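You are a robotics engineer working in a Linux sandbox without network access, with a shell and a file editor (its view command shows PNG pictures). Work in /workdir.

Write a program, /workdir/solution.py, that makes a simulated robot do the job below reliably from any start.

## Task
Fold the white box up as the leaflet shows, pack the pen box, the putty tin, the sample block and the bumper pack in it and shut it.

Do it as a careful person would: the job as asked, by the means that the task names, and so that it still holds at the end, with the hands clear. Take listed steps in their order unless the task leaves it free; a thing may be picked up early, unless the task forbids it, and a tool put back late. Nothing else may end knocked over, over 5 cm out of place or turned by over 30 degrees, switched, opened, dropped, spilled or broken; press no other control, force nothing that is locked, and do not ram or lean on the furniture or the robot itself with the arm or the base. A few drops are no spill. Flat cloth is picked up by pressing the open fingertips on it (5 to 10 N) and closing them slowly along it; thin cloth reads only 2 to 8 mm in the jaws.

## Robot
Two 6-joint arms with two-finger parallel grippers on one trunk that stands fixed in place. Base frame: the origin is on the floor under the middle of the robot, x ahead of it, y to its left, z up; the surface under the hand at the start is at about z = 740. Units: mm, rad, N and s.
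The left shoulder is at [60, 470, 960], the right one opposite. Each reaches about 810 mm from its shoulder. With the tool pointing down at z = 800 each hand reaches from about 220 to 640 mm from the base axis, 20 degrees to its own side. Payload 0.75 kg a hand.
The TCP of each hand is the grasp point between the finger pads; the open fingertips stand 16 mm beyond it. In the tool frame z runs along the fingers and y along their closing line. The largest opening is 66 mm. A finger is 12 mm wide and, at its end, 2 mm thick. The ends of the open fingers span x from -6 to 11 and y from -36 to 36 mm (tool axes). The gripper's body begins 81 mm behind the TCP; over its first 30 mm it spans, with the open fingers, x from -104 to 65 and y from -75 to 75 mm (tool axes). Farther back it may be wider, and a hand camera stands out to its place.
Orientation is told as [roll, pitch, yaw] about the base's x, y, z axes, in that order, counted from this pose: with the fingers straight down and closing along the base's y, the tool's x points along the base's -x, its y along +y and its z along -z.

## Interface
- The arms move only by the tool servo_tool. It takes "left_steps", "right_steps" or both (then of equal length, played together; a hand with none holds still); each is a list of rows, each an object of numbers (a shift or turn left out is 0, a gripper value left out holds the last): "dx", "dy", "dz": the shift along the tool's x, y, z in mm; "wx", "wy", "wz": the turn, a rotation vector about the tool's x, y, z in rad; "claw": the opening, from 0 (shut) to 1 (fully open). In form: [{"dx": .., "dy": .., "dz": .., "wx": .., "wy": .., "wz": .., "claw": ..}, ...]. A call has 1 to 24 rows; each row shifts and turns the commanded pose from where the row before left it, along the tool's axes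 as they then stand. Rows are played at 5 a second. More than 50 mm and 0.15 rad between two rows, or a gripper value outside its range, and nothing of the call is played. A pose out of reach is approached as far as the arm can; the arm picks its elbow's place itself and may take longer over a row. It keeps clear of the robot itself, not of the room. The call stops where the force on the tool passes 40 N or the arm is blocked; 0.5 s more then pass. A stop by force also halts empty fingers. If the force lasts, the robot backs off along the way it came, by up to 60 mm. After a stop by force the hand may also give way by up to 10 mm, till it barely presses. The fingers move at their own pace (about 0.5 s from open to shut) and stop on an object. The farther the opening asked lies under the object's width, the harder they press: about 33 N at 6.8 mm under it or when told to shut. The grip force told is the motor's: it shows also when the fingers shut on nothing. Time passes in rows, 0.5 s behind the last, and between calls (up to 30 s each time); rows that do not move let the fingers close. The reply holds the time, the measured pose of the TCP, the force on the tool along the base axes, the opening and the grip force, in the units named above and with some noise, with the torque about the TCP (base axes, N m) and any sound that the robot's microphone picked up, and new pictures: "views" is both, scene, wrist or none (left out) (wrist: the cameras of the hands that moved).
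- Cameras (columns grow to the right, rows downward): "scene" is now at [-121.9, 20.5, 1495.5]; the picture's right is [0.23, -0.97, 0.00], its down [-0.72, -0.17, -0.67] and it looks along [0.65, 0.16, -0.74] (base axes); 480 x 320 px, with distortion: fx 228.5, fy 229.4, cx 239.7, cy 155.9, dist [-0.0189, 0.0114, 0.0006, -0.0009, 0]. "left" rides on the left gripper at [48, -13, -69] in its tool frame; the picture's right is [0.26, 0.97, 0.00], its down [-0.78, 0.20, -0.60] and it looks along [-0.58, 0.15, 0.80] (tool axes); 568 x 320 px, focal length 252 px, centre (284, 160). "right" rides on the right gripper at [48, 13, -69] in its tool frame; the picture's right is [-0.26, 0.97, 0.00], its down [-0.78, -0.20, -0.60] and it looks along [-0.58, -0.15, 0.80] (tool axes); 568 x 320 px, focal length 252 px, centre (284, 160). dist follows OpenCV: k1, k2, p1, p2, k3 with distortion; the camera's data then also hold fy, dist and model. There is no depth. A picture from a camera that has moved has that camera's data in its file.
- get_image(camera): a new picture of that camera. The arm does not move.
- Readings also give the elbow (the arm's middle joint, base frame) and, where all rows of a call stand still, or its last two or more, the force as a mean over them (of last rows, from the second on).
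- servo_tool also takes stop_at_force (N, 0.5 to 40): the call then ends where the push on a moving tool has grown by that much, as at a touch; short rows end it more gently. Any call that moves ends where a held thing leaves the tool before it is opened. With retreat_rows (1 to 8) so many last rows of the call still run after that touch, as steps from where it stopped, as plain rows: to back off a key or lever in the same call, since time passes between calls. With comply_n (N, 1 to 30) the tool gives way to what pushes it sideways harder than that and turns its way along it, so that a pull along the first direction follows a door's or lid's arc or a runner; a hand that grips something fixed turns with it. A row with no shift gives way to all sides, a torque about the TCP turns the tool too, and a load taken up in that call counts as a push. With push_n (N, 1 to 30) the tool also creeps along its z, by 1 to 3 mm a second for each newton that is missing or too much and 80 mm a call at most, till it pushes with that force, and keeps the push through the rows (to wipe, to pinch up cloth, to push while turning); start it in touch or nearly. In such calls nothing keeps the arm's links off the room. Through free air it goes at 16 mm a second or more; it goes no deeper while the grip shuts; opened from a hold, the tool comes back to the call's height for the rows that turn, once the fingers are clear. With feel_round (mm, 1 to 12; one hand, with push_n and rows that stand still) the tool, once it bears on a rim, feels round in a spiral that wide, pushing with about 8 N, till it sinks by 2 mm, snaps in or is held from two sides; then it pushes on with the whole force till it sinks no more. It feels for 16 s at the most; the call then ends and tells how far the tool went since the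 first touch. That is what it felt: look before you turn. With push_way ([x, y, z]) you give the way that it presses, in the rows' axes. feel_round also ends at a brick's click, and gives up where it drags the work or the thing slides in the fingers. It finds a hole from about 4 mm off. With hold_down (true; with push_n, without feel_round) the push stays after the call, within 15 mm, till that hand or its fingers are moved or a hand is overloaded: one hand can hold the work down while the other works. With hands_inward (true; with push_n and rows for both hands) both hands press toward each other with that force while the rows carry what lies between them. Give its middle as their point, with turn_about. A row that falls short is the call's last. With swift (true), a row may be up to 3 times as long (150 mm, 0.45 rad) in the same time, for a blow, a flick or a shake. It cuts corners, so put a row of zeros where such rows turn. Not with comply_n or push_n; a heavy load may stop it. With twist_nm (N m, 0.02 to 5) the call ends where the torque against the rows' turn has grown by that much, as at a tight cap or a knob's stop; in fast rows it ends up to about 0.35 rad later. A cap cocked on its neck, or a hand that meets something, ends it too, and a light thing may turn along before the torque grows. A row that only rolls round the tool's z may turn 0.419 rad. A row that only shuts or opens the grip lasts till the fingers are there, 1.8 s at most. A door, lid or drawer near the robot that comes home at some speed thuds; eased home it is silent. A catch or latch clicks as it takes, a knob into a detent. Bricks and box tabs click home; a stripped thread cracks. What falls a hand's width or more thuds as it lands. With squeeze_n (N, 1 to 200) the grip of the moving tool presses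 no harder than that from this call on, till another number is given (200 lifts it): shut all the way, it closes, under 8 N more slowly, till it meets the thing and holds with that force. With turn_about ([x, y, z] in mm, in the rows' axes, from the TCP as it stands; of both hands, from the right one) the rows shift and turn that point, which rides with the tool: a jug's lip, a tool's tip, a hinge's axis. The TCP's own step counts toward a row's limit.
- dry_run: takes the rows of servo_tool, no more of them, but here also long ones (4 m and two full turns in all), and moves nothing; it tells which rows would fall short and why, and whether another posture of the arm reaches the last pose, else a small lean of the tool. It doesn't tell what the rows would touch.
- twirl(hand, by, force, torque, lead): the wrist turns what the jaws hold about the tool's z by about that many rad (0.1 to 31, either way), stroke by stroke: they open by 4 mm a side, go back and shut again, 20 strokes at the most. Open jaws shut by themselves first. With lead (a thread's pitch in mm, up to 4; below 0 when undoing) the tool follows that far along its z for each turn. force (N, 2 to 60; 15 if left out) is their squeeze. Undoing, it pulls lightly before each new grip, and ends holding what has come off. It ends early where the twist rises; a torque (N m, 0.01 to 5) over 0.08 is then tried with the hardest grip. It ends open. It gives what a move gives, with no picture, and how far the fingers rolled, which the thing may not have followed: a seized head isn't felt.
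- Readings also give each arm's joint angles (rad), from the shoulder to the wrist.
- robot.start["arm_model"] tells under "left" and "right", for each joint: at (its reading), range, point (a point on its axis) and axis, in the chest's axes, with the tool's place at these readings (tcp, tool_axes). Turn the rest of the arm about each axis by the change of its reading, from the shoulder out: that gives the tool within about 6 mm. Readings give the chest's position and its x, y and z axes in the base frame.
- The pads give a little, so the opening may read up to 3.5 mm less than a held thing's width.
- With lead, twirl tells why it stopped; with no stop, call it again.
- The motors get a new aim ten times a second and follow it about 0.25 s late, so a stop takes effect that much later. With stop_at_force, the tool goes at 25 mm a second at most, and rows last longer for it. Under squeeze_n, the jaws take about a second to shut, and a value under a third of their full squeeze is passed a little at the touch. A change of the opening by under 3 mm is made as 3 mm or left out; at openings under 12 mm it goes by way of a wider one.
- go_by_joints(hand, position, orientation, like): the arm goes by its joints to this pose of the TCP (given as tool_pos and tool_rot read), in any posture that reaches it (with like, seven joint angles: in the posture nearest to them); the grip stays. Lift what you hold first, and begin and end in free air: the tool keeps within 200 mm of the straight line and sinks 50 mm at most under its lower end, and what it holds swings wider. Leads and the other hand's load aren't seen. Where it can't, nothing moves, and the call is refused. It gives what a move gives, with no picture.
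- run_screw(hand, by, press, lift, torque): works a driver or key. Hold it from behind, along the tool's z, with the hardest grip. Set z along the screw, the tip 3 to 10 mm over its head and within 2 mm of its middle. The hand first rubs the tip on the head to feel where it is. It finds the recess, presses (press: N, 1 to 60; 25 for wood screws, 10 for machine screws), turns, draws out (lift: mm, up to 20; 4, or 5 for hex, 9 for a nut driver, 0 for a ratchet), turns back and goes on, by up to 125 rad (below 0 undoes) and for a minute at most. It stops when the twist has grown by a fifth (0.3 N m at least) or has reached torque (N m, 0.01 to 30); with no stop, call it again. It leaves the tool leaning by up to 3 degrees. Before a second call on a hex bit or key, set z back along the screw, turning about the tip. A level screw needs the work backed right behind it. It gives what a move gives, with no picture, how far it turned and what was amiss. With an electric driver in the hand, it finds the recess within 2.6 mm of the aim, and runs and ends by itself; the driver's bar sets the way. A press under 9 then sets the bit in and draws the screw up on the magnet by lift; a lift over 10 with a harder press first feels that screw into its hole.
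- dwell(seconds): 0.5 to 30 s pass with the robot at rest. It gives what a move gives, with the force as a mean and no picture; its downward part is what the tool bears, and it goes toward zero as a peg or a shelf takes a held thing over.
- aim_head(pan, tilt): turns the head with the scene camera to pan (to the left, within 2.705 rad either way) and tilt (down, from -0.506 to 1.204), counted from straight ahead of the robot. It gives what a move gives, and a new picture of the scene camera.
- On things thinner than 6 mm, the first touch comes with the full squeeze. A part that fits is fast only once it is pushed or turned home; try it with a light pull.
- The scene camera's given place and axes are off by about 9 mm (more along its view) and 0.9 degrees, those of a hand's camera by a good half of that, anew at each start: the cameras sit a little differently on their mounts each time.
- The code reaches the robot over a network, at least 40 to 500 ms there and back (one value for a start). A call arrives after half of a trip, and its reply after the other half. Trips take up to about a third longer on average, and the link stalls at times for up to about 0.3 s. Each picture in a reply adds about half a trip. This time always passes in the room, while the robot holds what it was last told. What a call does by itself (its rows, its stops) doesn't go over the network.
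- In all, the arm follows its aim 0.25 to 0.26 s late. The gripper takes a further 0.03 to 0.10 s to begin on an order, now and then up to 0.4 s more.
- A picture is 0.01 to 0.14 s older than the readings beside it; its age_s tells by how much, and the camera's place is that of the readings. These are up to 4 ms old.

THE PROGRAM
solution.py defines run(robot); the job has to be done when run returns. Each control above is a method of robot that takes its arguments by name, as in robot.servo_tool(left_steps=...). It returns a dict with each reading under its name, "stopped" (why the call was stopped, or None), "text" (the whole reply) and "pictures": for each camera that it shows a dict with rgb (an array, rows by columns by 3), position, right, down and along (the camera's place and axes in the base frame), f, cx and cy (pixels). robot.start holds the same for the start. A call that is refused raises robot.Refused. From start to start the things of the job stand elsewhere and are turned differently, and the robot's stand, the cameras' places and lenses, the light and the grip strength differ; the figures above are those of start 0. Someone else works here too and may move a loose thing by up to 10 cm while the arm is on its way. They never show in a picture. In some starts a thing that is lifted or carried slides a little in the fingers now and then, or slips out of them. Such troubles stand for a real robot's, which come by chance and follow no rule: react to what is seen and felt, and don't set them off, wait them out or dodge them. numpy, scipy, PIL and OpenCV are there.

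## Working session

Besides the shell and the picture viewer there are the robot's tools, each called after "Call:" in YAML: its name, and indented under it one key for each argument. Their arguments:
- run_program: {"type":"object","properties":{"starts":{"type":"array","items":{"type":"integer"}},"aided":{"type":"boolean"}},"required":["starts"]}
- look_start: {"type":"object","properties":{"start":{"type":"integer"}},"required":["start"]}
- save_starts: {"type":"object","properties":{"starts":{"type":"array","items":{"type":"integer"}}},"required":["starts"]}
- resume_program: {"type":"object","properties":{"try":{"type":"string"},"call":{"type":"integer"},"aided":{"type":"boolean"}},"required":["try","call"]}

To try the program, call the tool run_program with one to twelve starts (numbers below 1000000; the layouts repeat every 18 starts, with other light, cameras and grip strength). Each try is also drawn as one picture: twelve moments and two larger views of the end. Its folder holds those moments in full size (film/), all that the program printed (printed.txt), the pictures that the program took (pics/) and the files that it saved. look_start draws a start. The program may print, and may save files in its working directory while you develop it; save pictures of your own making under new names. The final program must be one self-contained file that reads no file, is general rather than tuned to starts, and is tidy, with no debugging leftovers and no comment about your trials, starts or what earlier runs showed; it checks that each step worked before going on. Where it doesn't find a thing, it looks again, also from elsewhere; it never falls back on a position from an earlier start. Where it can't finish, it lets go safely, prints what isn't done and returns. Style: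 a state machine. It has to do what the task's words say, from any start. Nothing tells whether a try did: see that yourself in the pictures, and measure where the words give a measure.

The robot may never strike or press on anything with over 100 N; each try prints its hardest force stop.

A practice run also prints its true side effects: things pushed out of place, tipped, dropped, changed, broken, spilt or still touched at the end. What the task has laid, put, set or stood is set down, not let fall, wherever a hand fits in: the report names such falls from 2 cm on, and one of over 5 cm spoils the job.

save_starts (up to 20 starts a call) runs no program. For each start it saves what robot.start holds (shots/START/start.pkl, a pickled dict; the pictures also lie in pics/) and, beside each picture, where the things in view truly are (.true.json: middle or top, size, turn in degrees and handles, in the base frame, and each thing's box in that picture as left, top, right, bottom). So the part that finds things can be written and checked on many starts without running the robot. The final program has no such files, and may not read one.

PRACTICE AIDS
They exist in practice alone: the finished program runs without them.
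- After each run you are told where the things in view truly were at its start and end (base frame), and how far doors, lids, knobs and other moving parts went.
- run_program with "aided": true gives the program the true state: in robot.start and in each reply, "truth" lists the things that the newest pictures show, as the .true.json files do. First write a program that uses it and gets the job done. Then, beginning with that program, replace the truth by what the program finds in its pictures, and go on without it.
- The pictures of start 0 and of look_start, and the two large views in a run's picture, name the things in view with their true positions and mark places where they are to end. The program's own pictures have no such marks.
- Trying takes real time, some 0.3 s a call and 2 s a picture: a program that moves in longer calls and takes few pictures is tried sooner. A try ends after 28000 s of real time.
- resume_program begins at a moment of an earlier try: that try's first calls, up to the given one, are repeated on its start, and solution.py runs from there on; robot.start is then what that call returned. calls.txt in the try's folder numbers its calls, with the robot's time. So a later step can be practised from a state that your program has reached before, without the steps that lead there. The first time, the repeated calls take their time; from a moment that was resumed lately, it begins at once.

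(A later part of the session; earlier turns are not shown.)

```bash
cd /workdir; cat src/70_states.py
```

```text
# ---------------------------------------------------------------- states: folding

FRONT_HOLD, BACK_HOLD, FAR_HOLD = (0, -38), (-5, 62), (40, 62)


def hold_front(job):
    hold(job, job.hands()[0], FRONT_HOLD, (45, 35), (30,))


def pinning(box, along, tilt, lean, flip):
    """The keys that set the shut fingers on the flat far side, clear of the base when that is tipped up."""
    tipped = box.folded({"base": 42, "far side": 42})
    across = Across(box.crease("far side"), -along, lean, flip)
    key = across.key(BOTH, (-18, 1.5), tilt, 0.0, standing=True, box=tipped)
    return [key, key.shifted(50 * UP)]


def tipping(box, station, along, tilt, lean, flip):
    """The keys that pry the blank up about the far crease, scoop up its near edge and grip it,
    and turn the near side up while they take the box to its station."""
    def far_crease(box):
        return Across(box.crease("near side") @ Pose((SPAN, 0, 0)), along, lean, flip)

    across, width, lift = far_crease(box), SPAN + WALL, 44.0
    yield from prying(across, width, box)
    yield from (across.key(OUTER, (inward - width, -1.2), tilt, standing=True, box=box) for inward in (-16, 9))
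    for angle, tilt in np.linspace((4, tilt), (lift, 40), 6)[1:]:
        yield across.key(OUTER, under(section((angle, width), off=-1.5), tilt, GRIP), tilt, box=box)
    yield across.key(BOTH, section((lift, width - GRIP)), 42, 0.0, box=box)
    for part, base, side in ((0.3, 32, 30), (0.6, 20, 58), (0.85, 9, 80), (1, 2, 94), (1, 0.7, 108), (1, 0.7, 123),
                             (1, 0.7, 75)):
        moved = box.moved(box.place + part * (station - box.place))
        yield far_crease(moved).key(BOTH, section((base, SPAN), (side, WALL - GRIP)), 90 - base - side, 0.0, box=moved)


PINNING = (0, -4, -8, -12), LEANS[2:4] + LEANS[6:] + LEANS[:2], FLIPS
TIPPING = (36, 28), UPRIGHT_FIRST[:-2], FLIPS


def first_place(box):
    """A place near the blank's, and turned as it is, that is out from under the deck and in reach of both hands."""
    x, _, yaw = box.place
    reachable = np.clip(x, np.interp(abs(deg(yaw)), (5, 18), (442, 415)), 452)
    uncovered = x - box.pose()(EDGE_POINT)[:, 0].min() + DECK_FRONT + 12
    return vec(max(reachable, uncovered), np.clip(2.5 * deg(yaw), -35, 30), yaw)


def bring_blank(job):
    """Drag the flat blank with the fingertips to where it can be lifted."""
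    if job.box.angles["near side"] > 12:
        return stand_sides
    _, arm = job.hands()
    for _ in range(5):
        job.rest(job.other(arm))
        job.rest(arm)
        job.find_blank()
        shift = first_place(job.box) - job.box.place
        if abs(shift[0]) < 10 and abs(shift[1]) < 25:
            return raise_near_side
        drag(job, arm, [job.box.pose()((0, y, 1.5)) for y in (60, 120, 190)], shift, 14, JAW)
        job.box = job.box.moved(job.box.place + shift)
    raise Trouble("the blank doesn't slide")


def raise_near_side(job):
    """With the far side pinned, pry the blank up and grip its near side; turn that up and set the box in place."""
    rig, best = job.rig, (0.0, None, None)
    for pin, along in itertools.product(job.hands(), (0, 30, -30, 60, -60)):
        pinned = functools.partial(pinning, job.box, along)
        tipped = functools.partial(tipping, job.box, job.station, along)
        ease, _ = job.obstacles(pin).easiest(pinned, PINNING)
        if ease > best[0] + 0.1:
            ease = min(ease, job.obstacles(job.other(pin)).easiest(tipped, TIPPING, best[0])[0])
        if ease > best[0] + 0.1:
            best = (ease, pin, along)
    _, pin, along = best
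    require(pin, "there is no room to lift the blank")
    arm = job.other(pin)
    job.approach(pin, job.plan(pin, functools.partial(pinning, job.box, along), *PINNING)[0])
    rig.follow(pin, pin.key(push=-20 * UP))
    rig.press(pin, 23)
    pin.holding = "far side"
    job.look(arm=arm, at=(-80, along, 0))
    keys = job.plan(arm, functools.partial(tipping, job.box, job.station, along), *TIPPING)
    pry(job, arm, keys[:10])
    keys = keys[10:]
    rig.follow(arm, keys[0].shifted(20 * UP), keys[0], step=12)
    scoop(job, arm, *keys[:2])
    rig.follow(arm, *keys[2:7], step=10)
    rig.follow(arm, keys[7], step=5, squeeze_n=200)
    pinch(job, arm, "near side")
    rig.wait(2)
    job.box.angles.update({"base": 44, "far side": 44})
    job.rest(pin)
    rig.follow(arm, *keys[8:-1], step=12)
    rig.wait(7)
    rig.follow(arm, keys[-4], keys[-1], step=14)
    rig.grip(arm, 30)
    rig.follow(arm, arm.key().drawn(50), step=25)
    job.box = job.box.moved(job.station).folded({"base": 0, "near side": 68, "far side": 20})
    angles = job.look(*SIDES, arm=arm)
    job.rest(arm)
    require(angles["near side"] > 50, "the near side doesn't stand")
    return stand_sides


def stand_sides(job):
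    """Fold up the sides that don't stand yet; lifting the blank has left the far one a little off the table."""
    arm, holder = job.hands()
    for name in SIDES:
        if job.box.angles[name] <= 50:
            hold(job, holder, BACK_HOLD if name == "far side" else FAR_HOLD)
            job.look(name, arm=arm, at=0.75 * PANELS[name][1] + (0, -60, 10))
            hook_side(job, arm, name)
            angles = job.look(*SIDES, arm=arm, at=(0, -100, 20))
            require(angles[name] > 50, f"the {name} doesn't stand")
            fetch_box(job)
    return fold_front_ears


def fold_front_ears(job):
    """Swing the sides' front ears inward."""
    arm, holder = job.hands()
    hold(job, holder, BACK_HOLD)
    for name in FRONT_EARS:
        if job.box.angles[name] < 55:
            fold_ear(job, arm, name, 125)
            job.box.angles[name] = 72
    angles = job.look(*SIDES, *FRONT_EARS, arm=arm, at=(0, -90, 20))
    require(all(angles[name] > 55 for name in FRONT_EARS), "a front ear is not folded in")
    return crease_rim


def crease_rim(job):
    """Lift the blank so that a finger gets under its front end; then grip the rim and bend its crease."""
    if job.box.angles["rim"] + job.box.angles["inner"] > 40:
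        return roll_front
    rig, (arm, helper) = job.rig, job.hands()

    def stroke(lean, flip):
        across = Across(job.box.crease("front"), 0, lean, flip)
        keys = [across.key(OUTER, (u, -1.2), 45, standing=True) for u in (-121, -91)]
        keys += [across.key(OUTER, section((front, 49.1), (8, beyond), off=off), 45)
                 for front, beyond, off in ((15, 37, -6), (25, 20, -6), (32, 1.5, -2))]
        keys.append(across.key(BOTH, section((32, 49.1), (8, 1.5)), 45, 0.0))
        return keys + [across.key(BOTH, section((front, 49.1), (rim, 1.5)), 85 - front - rim, 0.0) for front, rim in (
            (26, 30), (20, 50), (14, 70), (10, 90), (8, 105), (8, 114), (12, 85), (18, 60))]

    job.rest(arm)
    gripped = grip_wall(job, helper, "near side", -30, LEANS, 16)
    rig.follow(helper, helper.key().shifted(42 * UP))
    option = job.best(arm, stroke, UPRIGHT_FIRST, FLIPS)
    keys = stroke(*option)
    job.approach(arm, keys[0].shifted(3 * UP))
    rig.follow(arm, keys[1].shifted(3 * UP), keys[1].but(push=-10 * UP))
    rig.follow(helper, gripped.but(opening=None).shifted(15 * UP))
    rig.grip(helper, 30)
    rig.follow(helper, helper.key().drawn(45), step=12)
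    hold(job, helper, BACK_HOLD)
    job.look()
    keys = stroke(*option)
    rig.follow(arm, arm.key(push=1.5 * (job.box.crease("front").R[:, 0] + UP)).shifted(8 * UP), *keys[2:5], step=10)
    rig.work(arm, keys[4], most=8)
    rig.follow(arm, keys[5], step=4.5, squeeze_n=200)
    pinch(job, arm, "rim")
    rig.work(arm, *keys[6:12], most=4)
    rig.wait(7)
    rig.work(arm, *keys[12:], most=2)
    rig.follow(arm, arm.key(opening=20, push=SLACK), arm.key(), arm.key(), arm.key().drawn(65), step=25)
    job.box.angles.update(front=15, rim=63)
    angles = job.look(*SIDES, "front", "rim", "inner", arm=arm, at=(0, -110, 20))
    require(angles["rim"] + angles["inner"] > 40, "the rim is not creased")
    return roll_front


def stand_front(job):
    """Stand the front wall up against the ears while the other hand keeps the near side upright.

    The hand stays there, one finger behind the wall and one on the base. Returns which of them is the outer."""
    rig, (arm, helper) = job.rig, job.hands()

    def clamping(lean, flip):
        across = Across(job.box.crease("near side"), 60, lean, flip)
        return [across.key(INNER, (28, 1.5), -8, opening, standing=True) for opening in (JAW, 26)]

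    def raising(flip):
        crease, keys = job.box.crease("front"), []
        start = job.box.angles["front"]
        for angle in [start - 3] + [angle for angle in (25, 40, 55, 68, 78, 85, 89) if angle > min(start, 50)]:
            tilt = np.interp(angle, (40, 90), (35, -6))
            across = Across(crease, 30, np.interp(tilt, (-6, 10, 35), (-22, -10, -8)), flip)
            keys.append(across.key(OUTER, under(section((angle, 50), off=-1.5), tilt, 12), tilt))
        beside = keys[0].shifted(-22 * crease.R[:, 0])
        return [beside.shifted(crease.R @ (-10, 0, 38)), beside] + keys + [across.key(OUTER, (-2, 9), -6)]

    astride, clamped = job.plan(helper, clamping, (-36, -28, -43, -20), FLIPS)
    job.approach(helper, astride, 60 * UP)
    rig.follow(helper, astride.but(push=-22 * UP), squeeze_n=200)
    rig.press(helper, 27)
    job.look()
    flip, = job.best(arm, raising, FLIPS)
    keys = raising(flip)
    job.approach(arm, keys[0], 35 * UP)
    rig.follow(arm, keys[1], step=20)
    rig.work(arm, *keys[2:-5], most=6)
    rig.follow(helper, clamped.but(push=helper.push + 3 * UP), step=3)
    rig.press(helper, 27)
    rig.work(arm, *keys[-5:-1], most=6)
    rig.follow(arm, keys[-1], keys[-1].but(push=arm.push * (1, 1, 0) - 22 * UP))
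    rig.follow(arm, arm.key(opening=56, push=job.box.pose().R[:, 1] - 24 * UP), *[arm.key()] * 3, squeeze_n=10)
    rig.press(arm, 27)
    rig.follow(helper, helper.key(push=-4 * UP), astride.shifted(2 * UP).but(push=SLACK), step=3)
    job.leave(helper, 65 * UP)
    job.box.angles.update({"near side": 88, "near front ear": 90, "far front ear": 105, "front": 90, "rim": 55})
    job.look()
    return flip


def poking(arm, points):
    """The stroke that takes the shut fingertips through some points."""
    return lambda *slant: [tip_at(point, leaning(arm.name, points[0], *slant), opening=0.0) for point in points]


def square_sides(job, arm):
    """Push the sides upright, so that their ears lie along the front wall, under its rim."""
    for name, along in ("far side", -60), ("near side", 60):
        way = [job.box.crease(name)((u, along, 36)) for u in (-42, -28, -20, -14, -9, -5, -5)]
        keys = job.plan(arm, poking(arm, way), (20, 30, 10, 40), (0, 15, -15, 30, -30), (0, 45, -45, 90))
        job.approach(arm, keys[0], 30 * UP)
        job.rig.work(arm, *keys[1:], most=4)
        job.rig.wait(3)
        job.rig.follow(arm, keys[2].but(push=SLACK), keys[2].shifted(35 * UP), step=5)
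        job.box.angles.update({name: 88, "far front ear": 90})


def dip_inner_wall(job, arm):
    """Push the inner wall down over the ears till it slopes toward the base, and keep it there."""
    way = [job.box.folded({"rim": min(bend, 95), "inner": max(bend - 95, 0)}).frames()["inner"]((60, -182.3, -4))
           for bend in (48, 65, 85, 105, 125, 140, 152, 158)]
    keys = job.plan(arm, poking(arm, way), (45, 50, 40), (-20, -10, -30, 0), (-60, -80, 0, 100, 130))
    job.approach(arm, keys[0], 20 * UP)
    for key in keys[1:]:
        job.rig.work(arm, key, most=7)
        if norm(arm.lag()) > 15:
            job.rig.follow(arm, keys[0].but(push=SLACK).shifted(20 * UP))
            raise Trouble("an ear is in the way of the inner wall")


def closing(box, opening, flip):
    """The key with one finger behind the front wall and the other on the base."""
    tilt = -np.interp(opening, (10, 64), (0, 6))
    return Across(box.crease("front"), 30, -22, flip).key(INNER, (opening - 1.5, 1.5), tilt, opening, standing=True)


def close_front(job, flip, helper=None):
    """Slide the finger on the base toward the front wall, so that it takes the inner wall along."""
    rig, (arm, _), axes = job.rig, job.hands(), job.box.pose().R
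    off = axes @ ((arm.aim().p - closing(job.box, 64 if helper else 32, flip).pose.p) @ axes * (1, 0, 1))

    def close(openings, force):
        with contextlib.suppress(Slipped):    # the wall may snap ahead of the finger
            keys = [closing(job.box, max(opening, 9.7), flip).but(opening=opening) for opening in openings]
            rig.follow(arm, *(key.shifted(off).but(push=-force * UP) for key in keys), squeeze_n=200)

    if helper:
        close((58, 52, 46, 40), 18)
        close((34, 28, 24, 20), 18)
        job.leave(helper, axes @ (0, 25, 45))
    else:
        close((28, 24, 20), 18)
    for opening in (16, 12.5, 6, 0):
        close([opening], 10)
    rig.wait(2)
    rolled = 6.5 < arm.opening() < 13
    rig.follow(arm, arm.key(opening=max(33, arm.opening() + 10), push=SLACK), arm.key(), arm.key())
    job.leave(arm, 60 * UP)
    require(rolled, "the inner wall is not rolled over the ears")
    job.box.angles.update(front=90, rim=80, inner=99)


def roll_front(job):
    """Stand the front wall up and draw the inner wall over the ears against it."""
    (arm, helper), angles = job.hands(), job.box.angles
    if angles["front"] > 80 and angles["rim"] + angles["inner"] > 135:
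        flip, = job.best(arm, lambda flip: [closing(job.box, 32, flip)], FLIPS)
        job.approach(arm, closing(job.box, 32, flip).shifted(-6 * job.box.pose().R[:, 1]), 60 * UP)
        close_front(job, flip)
    else:
        flip = stand_front(job)
        square_sides(job, helper)
        dip_inner_wall(job, helper)
        close_front(job, flip, helper)
    return lock_front


def lock_front(job):
    """Pinch the double wall and stroke it down, so that its tabs find their slots; press the rim till they click."""
    rig, (arm, helper) = job.rig, job.hands()
    job.look(*SIDES, arm=helper, at=(0, 0, 20))

    def pinching(lean, flip):
        return [Across(job.box.crease("front"), 0, lean, flip).key(BOTH, (3.3, 21), 0, 36)]

    def pressing(x, lean, flip):
        R = job.box.pose().R @ frame(vec(np.sin(rad(lean)), 0, -np.cos(rad(lean))), vec(flip, 0, 0))
        return [tip_at(job.box.pose()((x, -89, 56)), R, opening=0.0)]

    job.rest(helper)
    job.approach(arm, *job.plan(arm, pinching, (-10, -20, 0), FLIPS), 45 * UP)
    rig.grip(arm, 0.0, 14)
    rig.wait(1)
    with contextlib.suppress(Slipped):
        rig.follow(arm, arm.key(push=-16 * UP).shifted(-2 * UP))
    rig.grip(arm, 30)
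    job.leave(arm, 50 * UP)
    for x in (0, -40, 40):
        key, = job.plan(arm, pressing, (x,), (10, 20, 0), FLIPS)
        job.approach(arm, key, 15 * UP)
        rig.follow(arm, *(key.but(push=-force * UP).shifted(-4 * UP) for force in (6, 12, 18, 24)))
        rig.press(arm, 27)
        job.leave(arm, 40 * UP)
        if rig.clicks >= 2:
            break
    job.box.angles.update(front=89.4, rim=87.4, inner=92)
    angles = job.look(*SIDES, arm=helper, at=(0, 0, 20))
    require(rig.clicks, "the tabs haven't clicked home")
    require(all(angles[name] > 82 for name in SIDES), "the front wall doesn't hold the sides")
    return fold_back_ears


def fold_back_ears(job):
    """Swing the sides' back ears so far inward that they stay clear of the back wall."""
    _, arm = job.hands()
    job.rest(arm)
    hold_front(job)
    job.look(arm=arm, at=(0, 110, 20))
    for name in BACK_EARS:
        if job.box.angles[name] < 86:
            fold_ear(job, arm, name, 162)
            job.box.angles[name] = 94
    angles = job.look(*BACK_EARS, arm=arm, at=(0, 110, 20))
    require(all(angles[name] > 86 for name in BACK_EARS), "a back ear is not folded in")
    return raise_back


def raise_back(job):
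    """Pry the lid's end off the table, then swing lid and back wall up."""
    rig, (_, arm) = job.rig, job.hands()
    hold_front(job)
    angles = job.look("back", "lid", "flap", arm=arm, at=(0, 300, 10))
    if angles["back"] + angles["lid"] < 4:
        pry(job, arm, job.plan(arm, lambda *option: prying(Across(job.box.crease("lid"), 0, *option), 223.2, job.box),
                               UPRIGHT_FIRST, FLIPS))
        job.box.angles.update(lid=5)
        angles = job.look("back", "lid", "flap", arm=arm, at=(0, 300, 10))
        require(angles["back"] + angles["lid"] > 2.5, "the lid doesn't come off the table")
    if angles["back"] + angles["lid"] <= 30:
        sweep_lid(job, arm, 62, 44)
        angles = job.look("back", "lid", "flap", *WINGS, arm=arm, at=(0, 200, 80))
        require(angles["back"] + angles["lid"] > 30, "the back wall doesn't come up")
    return crease_wings


def crease_wings(job):
    """Bend the creases of the lid's wings and flap."""
    _, arm = job.hands()
    hold_front(job)
    for name in (*WINGS, "flap"):
        if job.box.angles[name] < 35:
            twist(job, arm, name, 112)
            angles = job.look("back", "lid", name, arm=arm, at=(0, 200, 80))
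            require(angles[name] > 35, f"the {name} is not creased")
    return fold_wings


def fold_wings(job):
    """Fold the wings so far that they stay square to the lid and will pass inside the sides."""
    _, arm = job.hands()
    hold_front(job)
    for name in WINGS:
        if job.box.angles[name] < 84:
            press_over(job, arm, name, 160)
            angles = job.look("back", "lid", name, arm=arm, at=(0, 220, 20))
            require(angles[name] > 84, f"the {name} doesn't stay folded in")
    if job.box.angles["back"] < 12:
        sweep_lid(job, arm, 65, 30)
        angles = job.look("back", "lid", "flap", arm=arm, at=(0, 200, 60))
        require(angles["back"] > 12, "the back wall doesn't come up")
    return pack


def on_outside(box, name, beyond, R, side=0):
    """The key that lays a fingertip, or both, on the outer face of the lid or the flap, so far beyond its crease."""
    face = box.frames()[name]
    spot = face(PANELS[name][1] + (0, beyond, -1.5))
    return tip_at(spot, R, low_corner(R, JAW, side, -face.R[:, 2]), JAW, box=box)


def stand_lid(job):
    """With the box held by its near side, push the back wall upright and bend the lid's crease."""
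    if job.box.angles["back"] > 40:
        return shut_lid
    rig, (holder, arm) = job.rig, job.hands()
    job.rest(arm)
    job.look(arm=holder)
    grip_wall(job, holder, "near side", -45, (45, 36), 18)
    angles = job.look("back", "lid", "flap", arm=arm, at=(0, 180, 60))
    R = job.box.pose().R @ frame(vec(0, -np.sin(rad(55)), -np.cos(rad(55))), vec(1, 0, 0))
    way = [(angles["back"] - 8, angles["lid"], 160), (50, 25, 160), (68, 34, 150), (78, 36, 110), (86, 38, 70),
           (90, 42, 55), (75, 35, 55), (60, 25, 55), (40, 18, 55)]
    keys = [on_outside(job.box.folded({"back": back, "lid": lid}), "lid", beyond, R) for back, lid, beyond in way]
    job.approach(arm, keys[0], -30 * R[:, 2])
    rig.work(arm, *keys[1:6], most=3)
    rig.wait(7)
    rig.follow(arm, *(key.but(push=SLACK) for key in keys[6:]))
    rig.follow(arm, arm.key().drawn(30), step=20)
    rig.grip(holder, 20)
    rig.follow(holder, holder.key().drawn(70), step=25)
    job.box.angles.update(back=45, lid=18)
    angles = job.look("back", "lid", "flap", arm=holder, at=(0, 0, 30))
    require(angles["back"] > 28, "the lid doesn't stand up")
    return shut_lid


def shut_lid(job):
    """One hand swings the lid down with a finger on it and one on the back wall; the other tucks the flap in."""
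    rig, (tucker, arm) = job.rig, job.hands()

    def on_rim(y, z, **more):
        R = job.box.pose().R @ frame(vec(0, np.sin(rad(35)), -np.cos(rad(35))), vec(-1, 0, 0))
        return tip_at(job.box.pose()((0, y, z)), R, low_corner(R), JAW, **more)

    def tucking(flip):
        """One fingertip is on the lid; the other is before the flap and reaches so far in under its crease."""
        keys = []
        for lid, reach in [(job.box.angles["lid"] - 6, -30), (70, -28), *((70, reach) for reach in range(-18, 19, 6)),
                           (72, 18), (75, 16), (78, 14), (81, 12), (81, -4), (81, -24), (89.8, -24)]:
            crease = job.box.folded({"lid": lid}).crease("flap")
            R = crease.R @ frame(vec(23.5, 0, 37), vec(flip, 0, 0))
            keys.append(tip_at(crease((reach + 18.5, 0, 10.3)), R, opening=44))
        return keys

    def behind(back, lid, beyond, tilt):
        R = job.box.crease("back").R @ rot_y(-rad(tilt)) @ frame(-UP, vec(-1, 0, 0))
        return on_outside(job.box.folded({"back": back, "lid": lid}), "lid", beyond, R, INNER)

    def cornered(lid):
        below, bend = np.interp(lid, (50, 70), (16, 12)), rad(lid)
        beyond = np.sqrt(64 ** 2 - (below * np.sin(bend)) ** 2) - below * np.cos(bend) - 3 * np.tan(bend / 2) + 1
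        return behind(90, lid, beyond, deg(np.arctan2(below + beyond * np.cos(bend), beyond * np.sin(bend))))

    job.approach(tucker, on_rim(-93, 50.5))
    rig.follow(tucker, tucker.key(push=-12 * UP))
    back, lid = min(job.box.angles["back"], 70), min(job.box.angles["lid"], 32)
    job.approach(arm, behind(back - 10, lid - 5, 75, 52), 30 * job.box.pose().R[:, 1])
    rig.work(arm, behind(75, 30, 70, 52), behind(86, 40, 60, 52), cornered(52), cornered(60), most=3)
    rig.follow(tucker, on_rim(-93, 54, push=SLACK), on_rim(-150, 80))
    rig.work(arm, cornered(65), cornered(69), most=3)
    job.box.angles.update(back=90, lid=64)
    job.look("lid", "flap")
    keys = job.plan(tucker, tucking, FLIPS)
    job.approach(tucker, keys[0], -20 * keys[0].pose.R[:, 2])
    rig.follow(tucker, keys[1], step=5)
    rig.work(tucker, *keys[2:-3], most=9)
    rig.follow(tucker, keys[-3].but(push=SLACK), keys[-2], step=5)
    job.box.angles.update(lid=81, flap=93)
    angles = job.look("back", "lid", "flap")
    require(angles["lid"] > 85 or angles["lid"] + angles["flap"] > 158, "the flap is not behind the front wall")
    rig.follow(tucker, keys[-1], step=5)
    rig.follow(arm, Key(arm.pose(), push=SLACK), Key(arm.pose()).drawn(50))
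    rig.wait(8)
    job.leave(tucker)
    job.box.angles.update(lid=90, flap=90)
    return inspect


def inspect(job):
    """With the hands clear, see that the lid stays down."""
    for arm in job.arms:
        job.rest(arm)
    job.rig.wait(10)
    angles = job.look("lid", "flap", arm=job.hands()[0], at=(0, -70, 40), shapes=shapes_of(LID))
    job.rest(job.hands()[0])
    require(angles["back"] > 84 and angles["back"] + angles["lid"] > 176, "the lid doesn't stay shut")
    return None
```

```bash
cd /workdir; cat src/75_packing.py src/80_main.py
```

```text
# ---------------------------------------------------------------- states: getting ready and packing

SLOTS = {"sample block": (-38, -38, 0), "bumper pack": (45, -38, 0), "pen box": (0, 59, 0), "putty tin": (0, 17, 90)}
SQUEEZE = 10


def gripping(thing, opening, lean, flip=1, spin=0, sideways=0):
    """The key with the jaws across a thing's width and the fingertips a little above its foot."""
    R = (thing.pose.R @ rot_z(rad(spin)) @ turn(vec(rad(sideways), 0, 0))
         @ frame(vec(np.sin(rad(lean)), 0, -np.cos(rad(lean))), vec(0, flip, 0)))
    return tip_at(thing.pose((6.5 - thing.size[2] / 2 + opening / 2 * abs(rad(sideways))) * UP), R, opening=opening)


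def finger_room(job, thing, key):
    """How far the backs of the fingers at a thing stay from the box and the other things."""
    back = FINGER_BACK + (0, key.opening / 2, 0)
    return job.clearance(key.pose(np.vstack([back, back * (1, -1, 1)])), thing.name)


def plan_carry(job, arm, thing, goal):
    """The keys at which an arm takes a thing and sets it down, or None if it can't."""
    def stroke(sideways, lean, spin, flip, end):
        take = gripping(thing, min(thing.size[1] + 24, JAW), lean, flip, spin, sideways)
        put = gripping(goal, thing.size[1] + 8, lean, flip, end)
        return [take, put, take.drawn(55), put.shifted(80 * UP)] if finger_room(job, thing, take) > 7 else []

    _, option = job.obstacles(arm).easiest(stroke, (
        (0, 7, -7, 14, -14), (20, 28, 12, 35, 0, 42), range(0, 360, 30 if thing.round else 180), FLIPS, (0, 180)))
    return option and stroke(*option)[:2]


def draw_out(job, arm, thing):
    """Drag a thing that can't be gripped where it lies to where it is easier to reach and has more room."""
    spine = thing.balls()[:, :3]

    def merit(shift):
        room = [min(job.clearance(spine + part * shift, thing.name), 70) for part in (0.25, 0.5, 0.75, 1)]
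        return min(room) + room[-1] - abs(norm((thing.pose.p + shift - SHOULDER[arm.name])[:2]) - 430)

    shift = max((rot_z(rad(way)) @ (far, 0, 0) for way in range(0, 360, 15) for far in (35, 80)), key=merit)
    drag(job, arm, [spine[np.argmax(spine @ shift)] + thing.size[2] / 2 * UP], shift, 7, 0.0)
    job.things[thing.name] = Thing(thing.name, thing.pose.shifted(shift))


def take_up(job, name, goal):
    """Look at a thing, grip it and lift it. Returns the arm and the key at which that sets it down at a goal."""
    rig, before = job.rig, np.zeros(3)
    for _ in range(5):
        arm = job.nearer(job.things[name].pose.p)
        thing = job.look_at(arm, name)
        keys = plan_carry(job, arm, thing, goal)
        if not keys:
            draw_out(job, arm, thing)
            continue
        take, put = keys
        job.travel(arm, posture(arm.name, take.drawn(55).pose), take.opening)
        seen = find_thing(job.view(arm), name, thing) or (norm(thing.pose.p - before) < 5 and thing)
        before = thing.pose.p
        if seen:
            break
    else:
        raise Trouble(f"the {name} can't be got at")
    take = Key(seen.pose @ thing.pose.inverse() @ take.pose)
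    rig.follow(arm, take.drawn(30), take)
    rig.grip(arm, 0.0, SQUEEZE)
    rig.wait(1)
    require(-5 < arm.opening() - thing.size[1] < 4, f"the {name} is not in the jaws")
    del job.things[name]
    arm.load = Thing(name, put.pose.inverse() @ goal.pose)
    rig.follow(arm, arm.key().shifted(60 * UP), step=12)
    return arm, put


def carry(job, name, goal):
    """Take a thing from where it is and set it down at a goal. Returns the arm that did it."""
    rig, (arm, put) = job.rig, take_up(job, name, goal)
    pose = put.pose
    job.travel(arm, posture(arm.name, pose.shifted(80 * UP)), 0.0)
    if lies_in_box(job, goal):
        in_box = job.box.pose().inverse() @ pose
        job.look()
        pose = job.box.pose() @ in_box
    rig.follow(arm, Key(pose).shifted(70 * UP), Key(pose).shifted(12 * UP))
    rig.follow(arm, Key(pose.shifted(arm.lag() * (1, 1, 0) + UP)), step=4)
    rig.follow(arm, arm.key(push=-7 * UP))
    arm.load, job.things[name] = None, Thing(name, pose @ arm.load.pose)
    rig.grip(arm, put.opening)
    job.leave(arm, 75 * UP)
    return arm


def survey(job):
    """Find the blank, and learn the arms' and the cameras' errors from pictures of it."""
    rig = job.rig
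    for arm in job.arms:
        rig.anchor(arm, REST[arm.name])
    for pan, tilt in (0.0, 0.85), (0.3, 0.95), (-0.3, 0.95):
        rig.call("aim_head", pan=pan, tilt=tilt)
        views = [job.view()]
        job.box, job.leaflet = find_blank(views[0]), find_leaflet(views[0])
        if job.box and job.leaflet:
            break
    else:
        raise Trouble("the flat box and its leaflet are not to be seen")
    job.find_things(*SIZES)
    for arm in job.arms:
        for q in survey_postures(arm, job.box, job.obstacles(arm)):
            with contextlib.suppress(rig.robot.Refused):
                job.travel(arm, q)
                views.append(job.view(arm))
        job.rest(arm)
    job.head_errors, job.box = calibrate(views + [job.view()], job.arms, job.box)
    job.leaflet = find_leaflet(job.view()) or job.leaflet
    foot = job.leaflet((0, 0, 0))[0] - 150 * abs(job.leaflet.R[1, 0])
    job.station = vec(np.clip(foot - 225, 405, 420), -15 * job.box.side, 0)
    return clear_table


def in_the_way(job, first, points):
    """Whether the blank, on its way by the first place to its station, or a hand at its edges comes to these points."""
    for place in [*np.linspace(job.box.place, first, 6), *np.linspace(first, job.station, 10)]:
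        local = job.box.moved(place).pose().back(points)
        if any((inside_by(outline, local) > -25).any() for _, _, _, outline in PANELS.values()):
            return True
    x, y = abs(local[:, 0]), local[:, 1]
    pried = norm(job.box.moved(first).pose().back(points) - (-150, 15, 0), axis=1) < 65
    return bool((pried | ((x < 70) & (y > -285) & (y < 455)) | ((x < 175) & (y > -200) & (y < 330))).any())


def apart(job, thing, gap):
    """Whether a thing would lie at least so far from the others."""
    return all(min(other.distance(thing.rim()).min(), thing.distance(other.rim()).min(),
                   thing.distance(other.balls()[:, :3]).min() - other.size[1] / 2) > gap
               for other in job.things.values() if other.name != thing.name)


def clear_table(job):
    """Set aside those of the four things that lie where the box will be folded, or are hard to reach."""
    job.find_blank()
    job.find_things(*SIZES)
    first = first_place(job.box)
    for name, thing in list(job.things.items()):
        if in_the_way(job, first, thing.rim()) or min(norm(thing.pose.p - p) for p in SHOULDER.values()) > 635:
            side = np.sign(thing.pose.p[1])
            places = [lying(name, x, side * y, 0) for x in range(380, 601, 20) for y in range(330, 551, 20)]
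            free = [place for place in places
                    if apart(job, place, 40) and not in_the_way(job, first, place.rim() - (0, 20 * side, 0))]
            require(free, f"there is no room to set the {name} aside")
            job.rest(carry(job, name, min(free, key=lambda place: norm(place.pose.p - thing.pose.p))))
            return clear_table
    return bring_blank


def lies_in_box(job, thing, margin=79):
    """Whether a thing lies on the box's floor, clear of where wings and flap come down."""
    return bool((abs(job.box.pose().back(thing.rim())[:, :2]) < margin).all())


def slot_for(job, name):
    """The free place in the box that is nearest to a thing's own, with room for the fingers if that can be had."""
    x, y, yaw = SLOTS[name]
    shifts = sorted(itertools.product(range(-96, 97, 4), range(-128, 129, 4), (0, 90)), key=norm)
    for gap, room in (6, 2.5), (2, 2.5), (2, 0):
        for dx, dy, turned in shifts:
            middle = job.box.pose()((x + dx, (y + dy) * job.box.side, 0))
            slot = lying(name, *middle[:2], job.box.place[2] + rad(yaw + turned), TABLE + 3)
            grips = (gripping(slot, slot.size[1] + 8, lean) for lean in (20, -20))
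            if (lies_in_box(job, slot, 76) and apart(job, slot, gap)
                    and all(finger_room(job, slot, grip) >= room for grip in grips)):
                return slot
    raise Trouble(f"there is no room in the box for the {name}")


def pack(job):
    """Lay the things side by side on the box's floor."""
    front, back = job.hands()
    job.rest(front)
    job.look(arm=back, at=(0, 20, 20))
    job.rest(back)
    names = [name for name in SLOTS if name not in job.packed]
    job.find_things(*names)
    for name in names:
        arm = carry(job, name, slot_for(job, name))
        require(lies_in_box(job, job.look_at(arm, name)), f"the {name} doesn't lie in the box")
        job.packed.add(name)
    return stand_lid


# ---------------------------------------------------------------- the state machine

TRIES = 5

# For each state: its part of the job, the creases that it may leave at any angle if it fails, and where to go on then.
Step = collections.namedtuple("Step", "part creases again")
STEPS = {
    survey: Step("finding the box", None, survey),
    clear_table: Step("making room", None, clear_table),
    bring_blank: Step("bringing the blank within reach", None, bring_blank),
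    raise_near_side: Step("lifting the blank", SIDES, bring_blank),
    stand_sides: Step("standing the sides up", SIDES, stand_sides),
    fold_front_ears: Step("folding the front ears", SIDES + FRONT_EARS, stand_sides),
    crease_rim: Step("creasing the rim", SIDES + FRONT_EARS + FRONT, stand_sides),
    roll_front: Step("rolling the front wall over the ears", SIDES + FRONT, roll_front),
    lock_front: Step("locking its tabs", SIDES + FRONT, roll_front),
    fold_back_ears: Step("folding the back ears", BACK_EARS, fold_back_ears),
    raise_back: Step("raising the back wall", LID, raise_back),
    crease_wings: Step("creasing wings and flap", LID + WINGS + ("flap",), raise_back),
    fold_wings: Step("folding the wings in", LID + WINGS, fold_wings),
    pack: Step("packing", (), pack),
    stand_lid: Step("standing the lid up", LID, stand_lid),
    shut_lid: Step("shutting the lid", LID + ("flap",), stand_lid),
    inspect: Step("seeing that it stays shut", LID + ("flap",), stand_lid),
}


def back_off(job):
    """Let go of everything and bring both hands clear."""
    rig = job.rig
    for arm in sorted(job.arms, key=lambda arm: bool(arm.holding)):
        with contextlib.suppress(Trouble, rig.robot.Refused):
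            arm.holding = arm.load = None
            rig.follow(arm, Key(arm.pose(), push=SLACK))
            if job.obstacles(arm, arm.jaws).room(arm.q) < 10:
                rig.grip(arm, min(arm.opening() + 14, JAW))
                rig.follow(arm, arm.key().drawn(35), arm.key().drawn(50).shifted(35 * UP))
    for arm in job.arms:
        with contextlib.suppress(Trouble, rig.robot.Refused):
            job.rest(arm)
            rig.anchor(arm, REST[arm.name])


def take_stock(job, creases):
    """Find the box anew, see how these creases stand, and bring it back to its station."""
    shapes = shapes_of(creases)
    job.box.angles["base"] = 0
    found = find_box(job.view(), *map(job.box.folded, shapes))
    require(found, "the box is not to be seen")
    job.move_box(found.place)
    front, back = job.hands()
    job.face(front, (0, -110, 50))
    job.look(*creases, arm=back, at=(0, 170, 110), shapes=shapes)
    fetch_box(job)
    for arm in job.arms:
        job.rest(arm)


def run(robot):
    """Each state does one step, checks it and returns the next. After a failure the robot takes stock and goes on."""
    job, state, unknown, failures = Job(robot), survey, None, collections.Counter()
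    while state:
        try:
            if unknown is not None:
                take_stock(job, unknown)
            state, unknown = state(job), None
        except (Trouble, robot.Refused) as trouble:
            back_off(job)
            failures[state] += 1
            if failures[state] == TRIES:
                left = [step.part for step in STEPS.values()][list(STEPS).index(state):]
                print(f"Stopped, because {trouble}. Not done: {', '.join(left)}.")
                return
            print(f"Trouble with {STEPS[state].part}: {trouble}. Trying again.")
            _, unknown, state = STEPS[state]
    print("The box is folded, packed and shut.")
```

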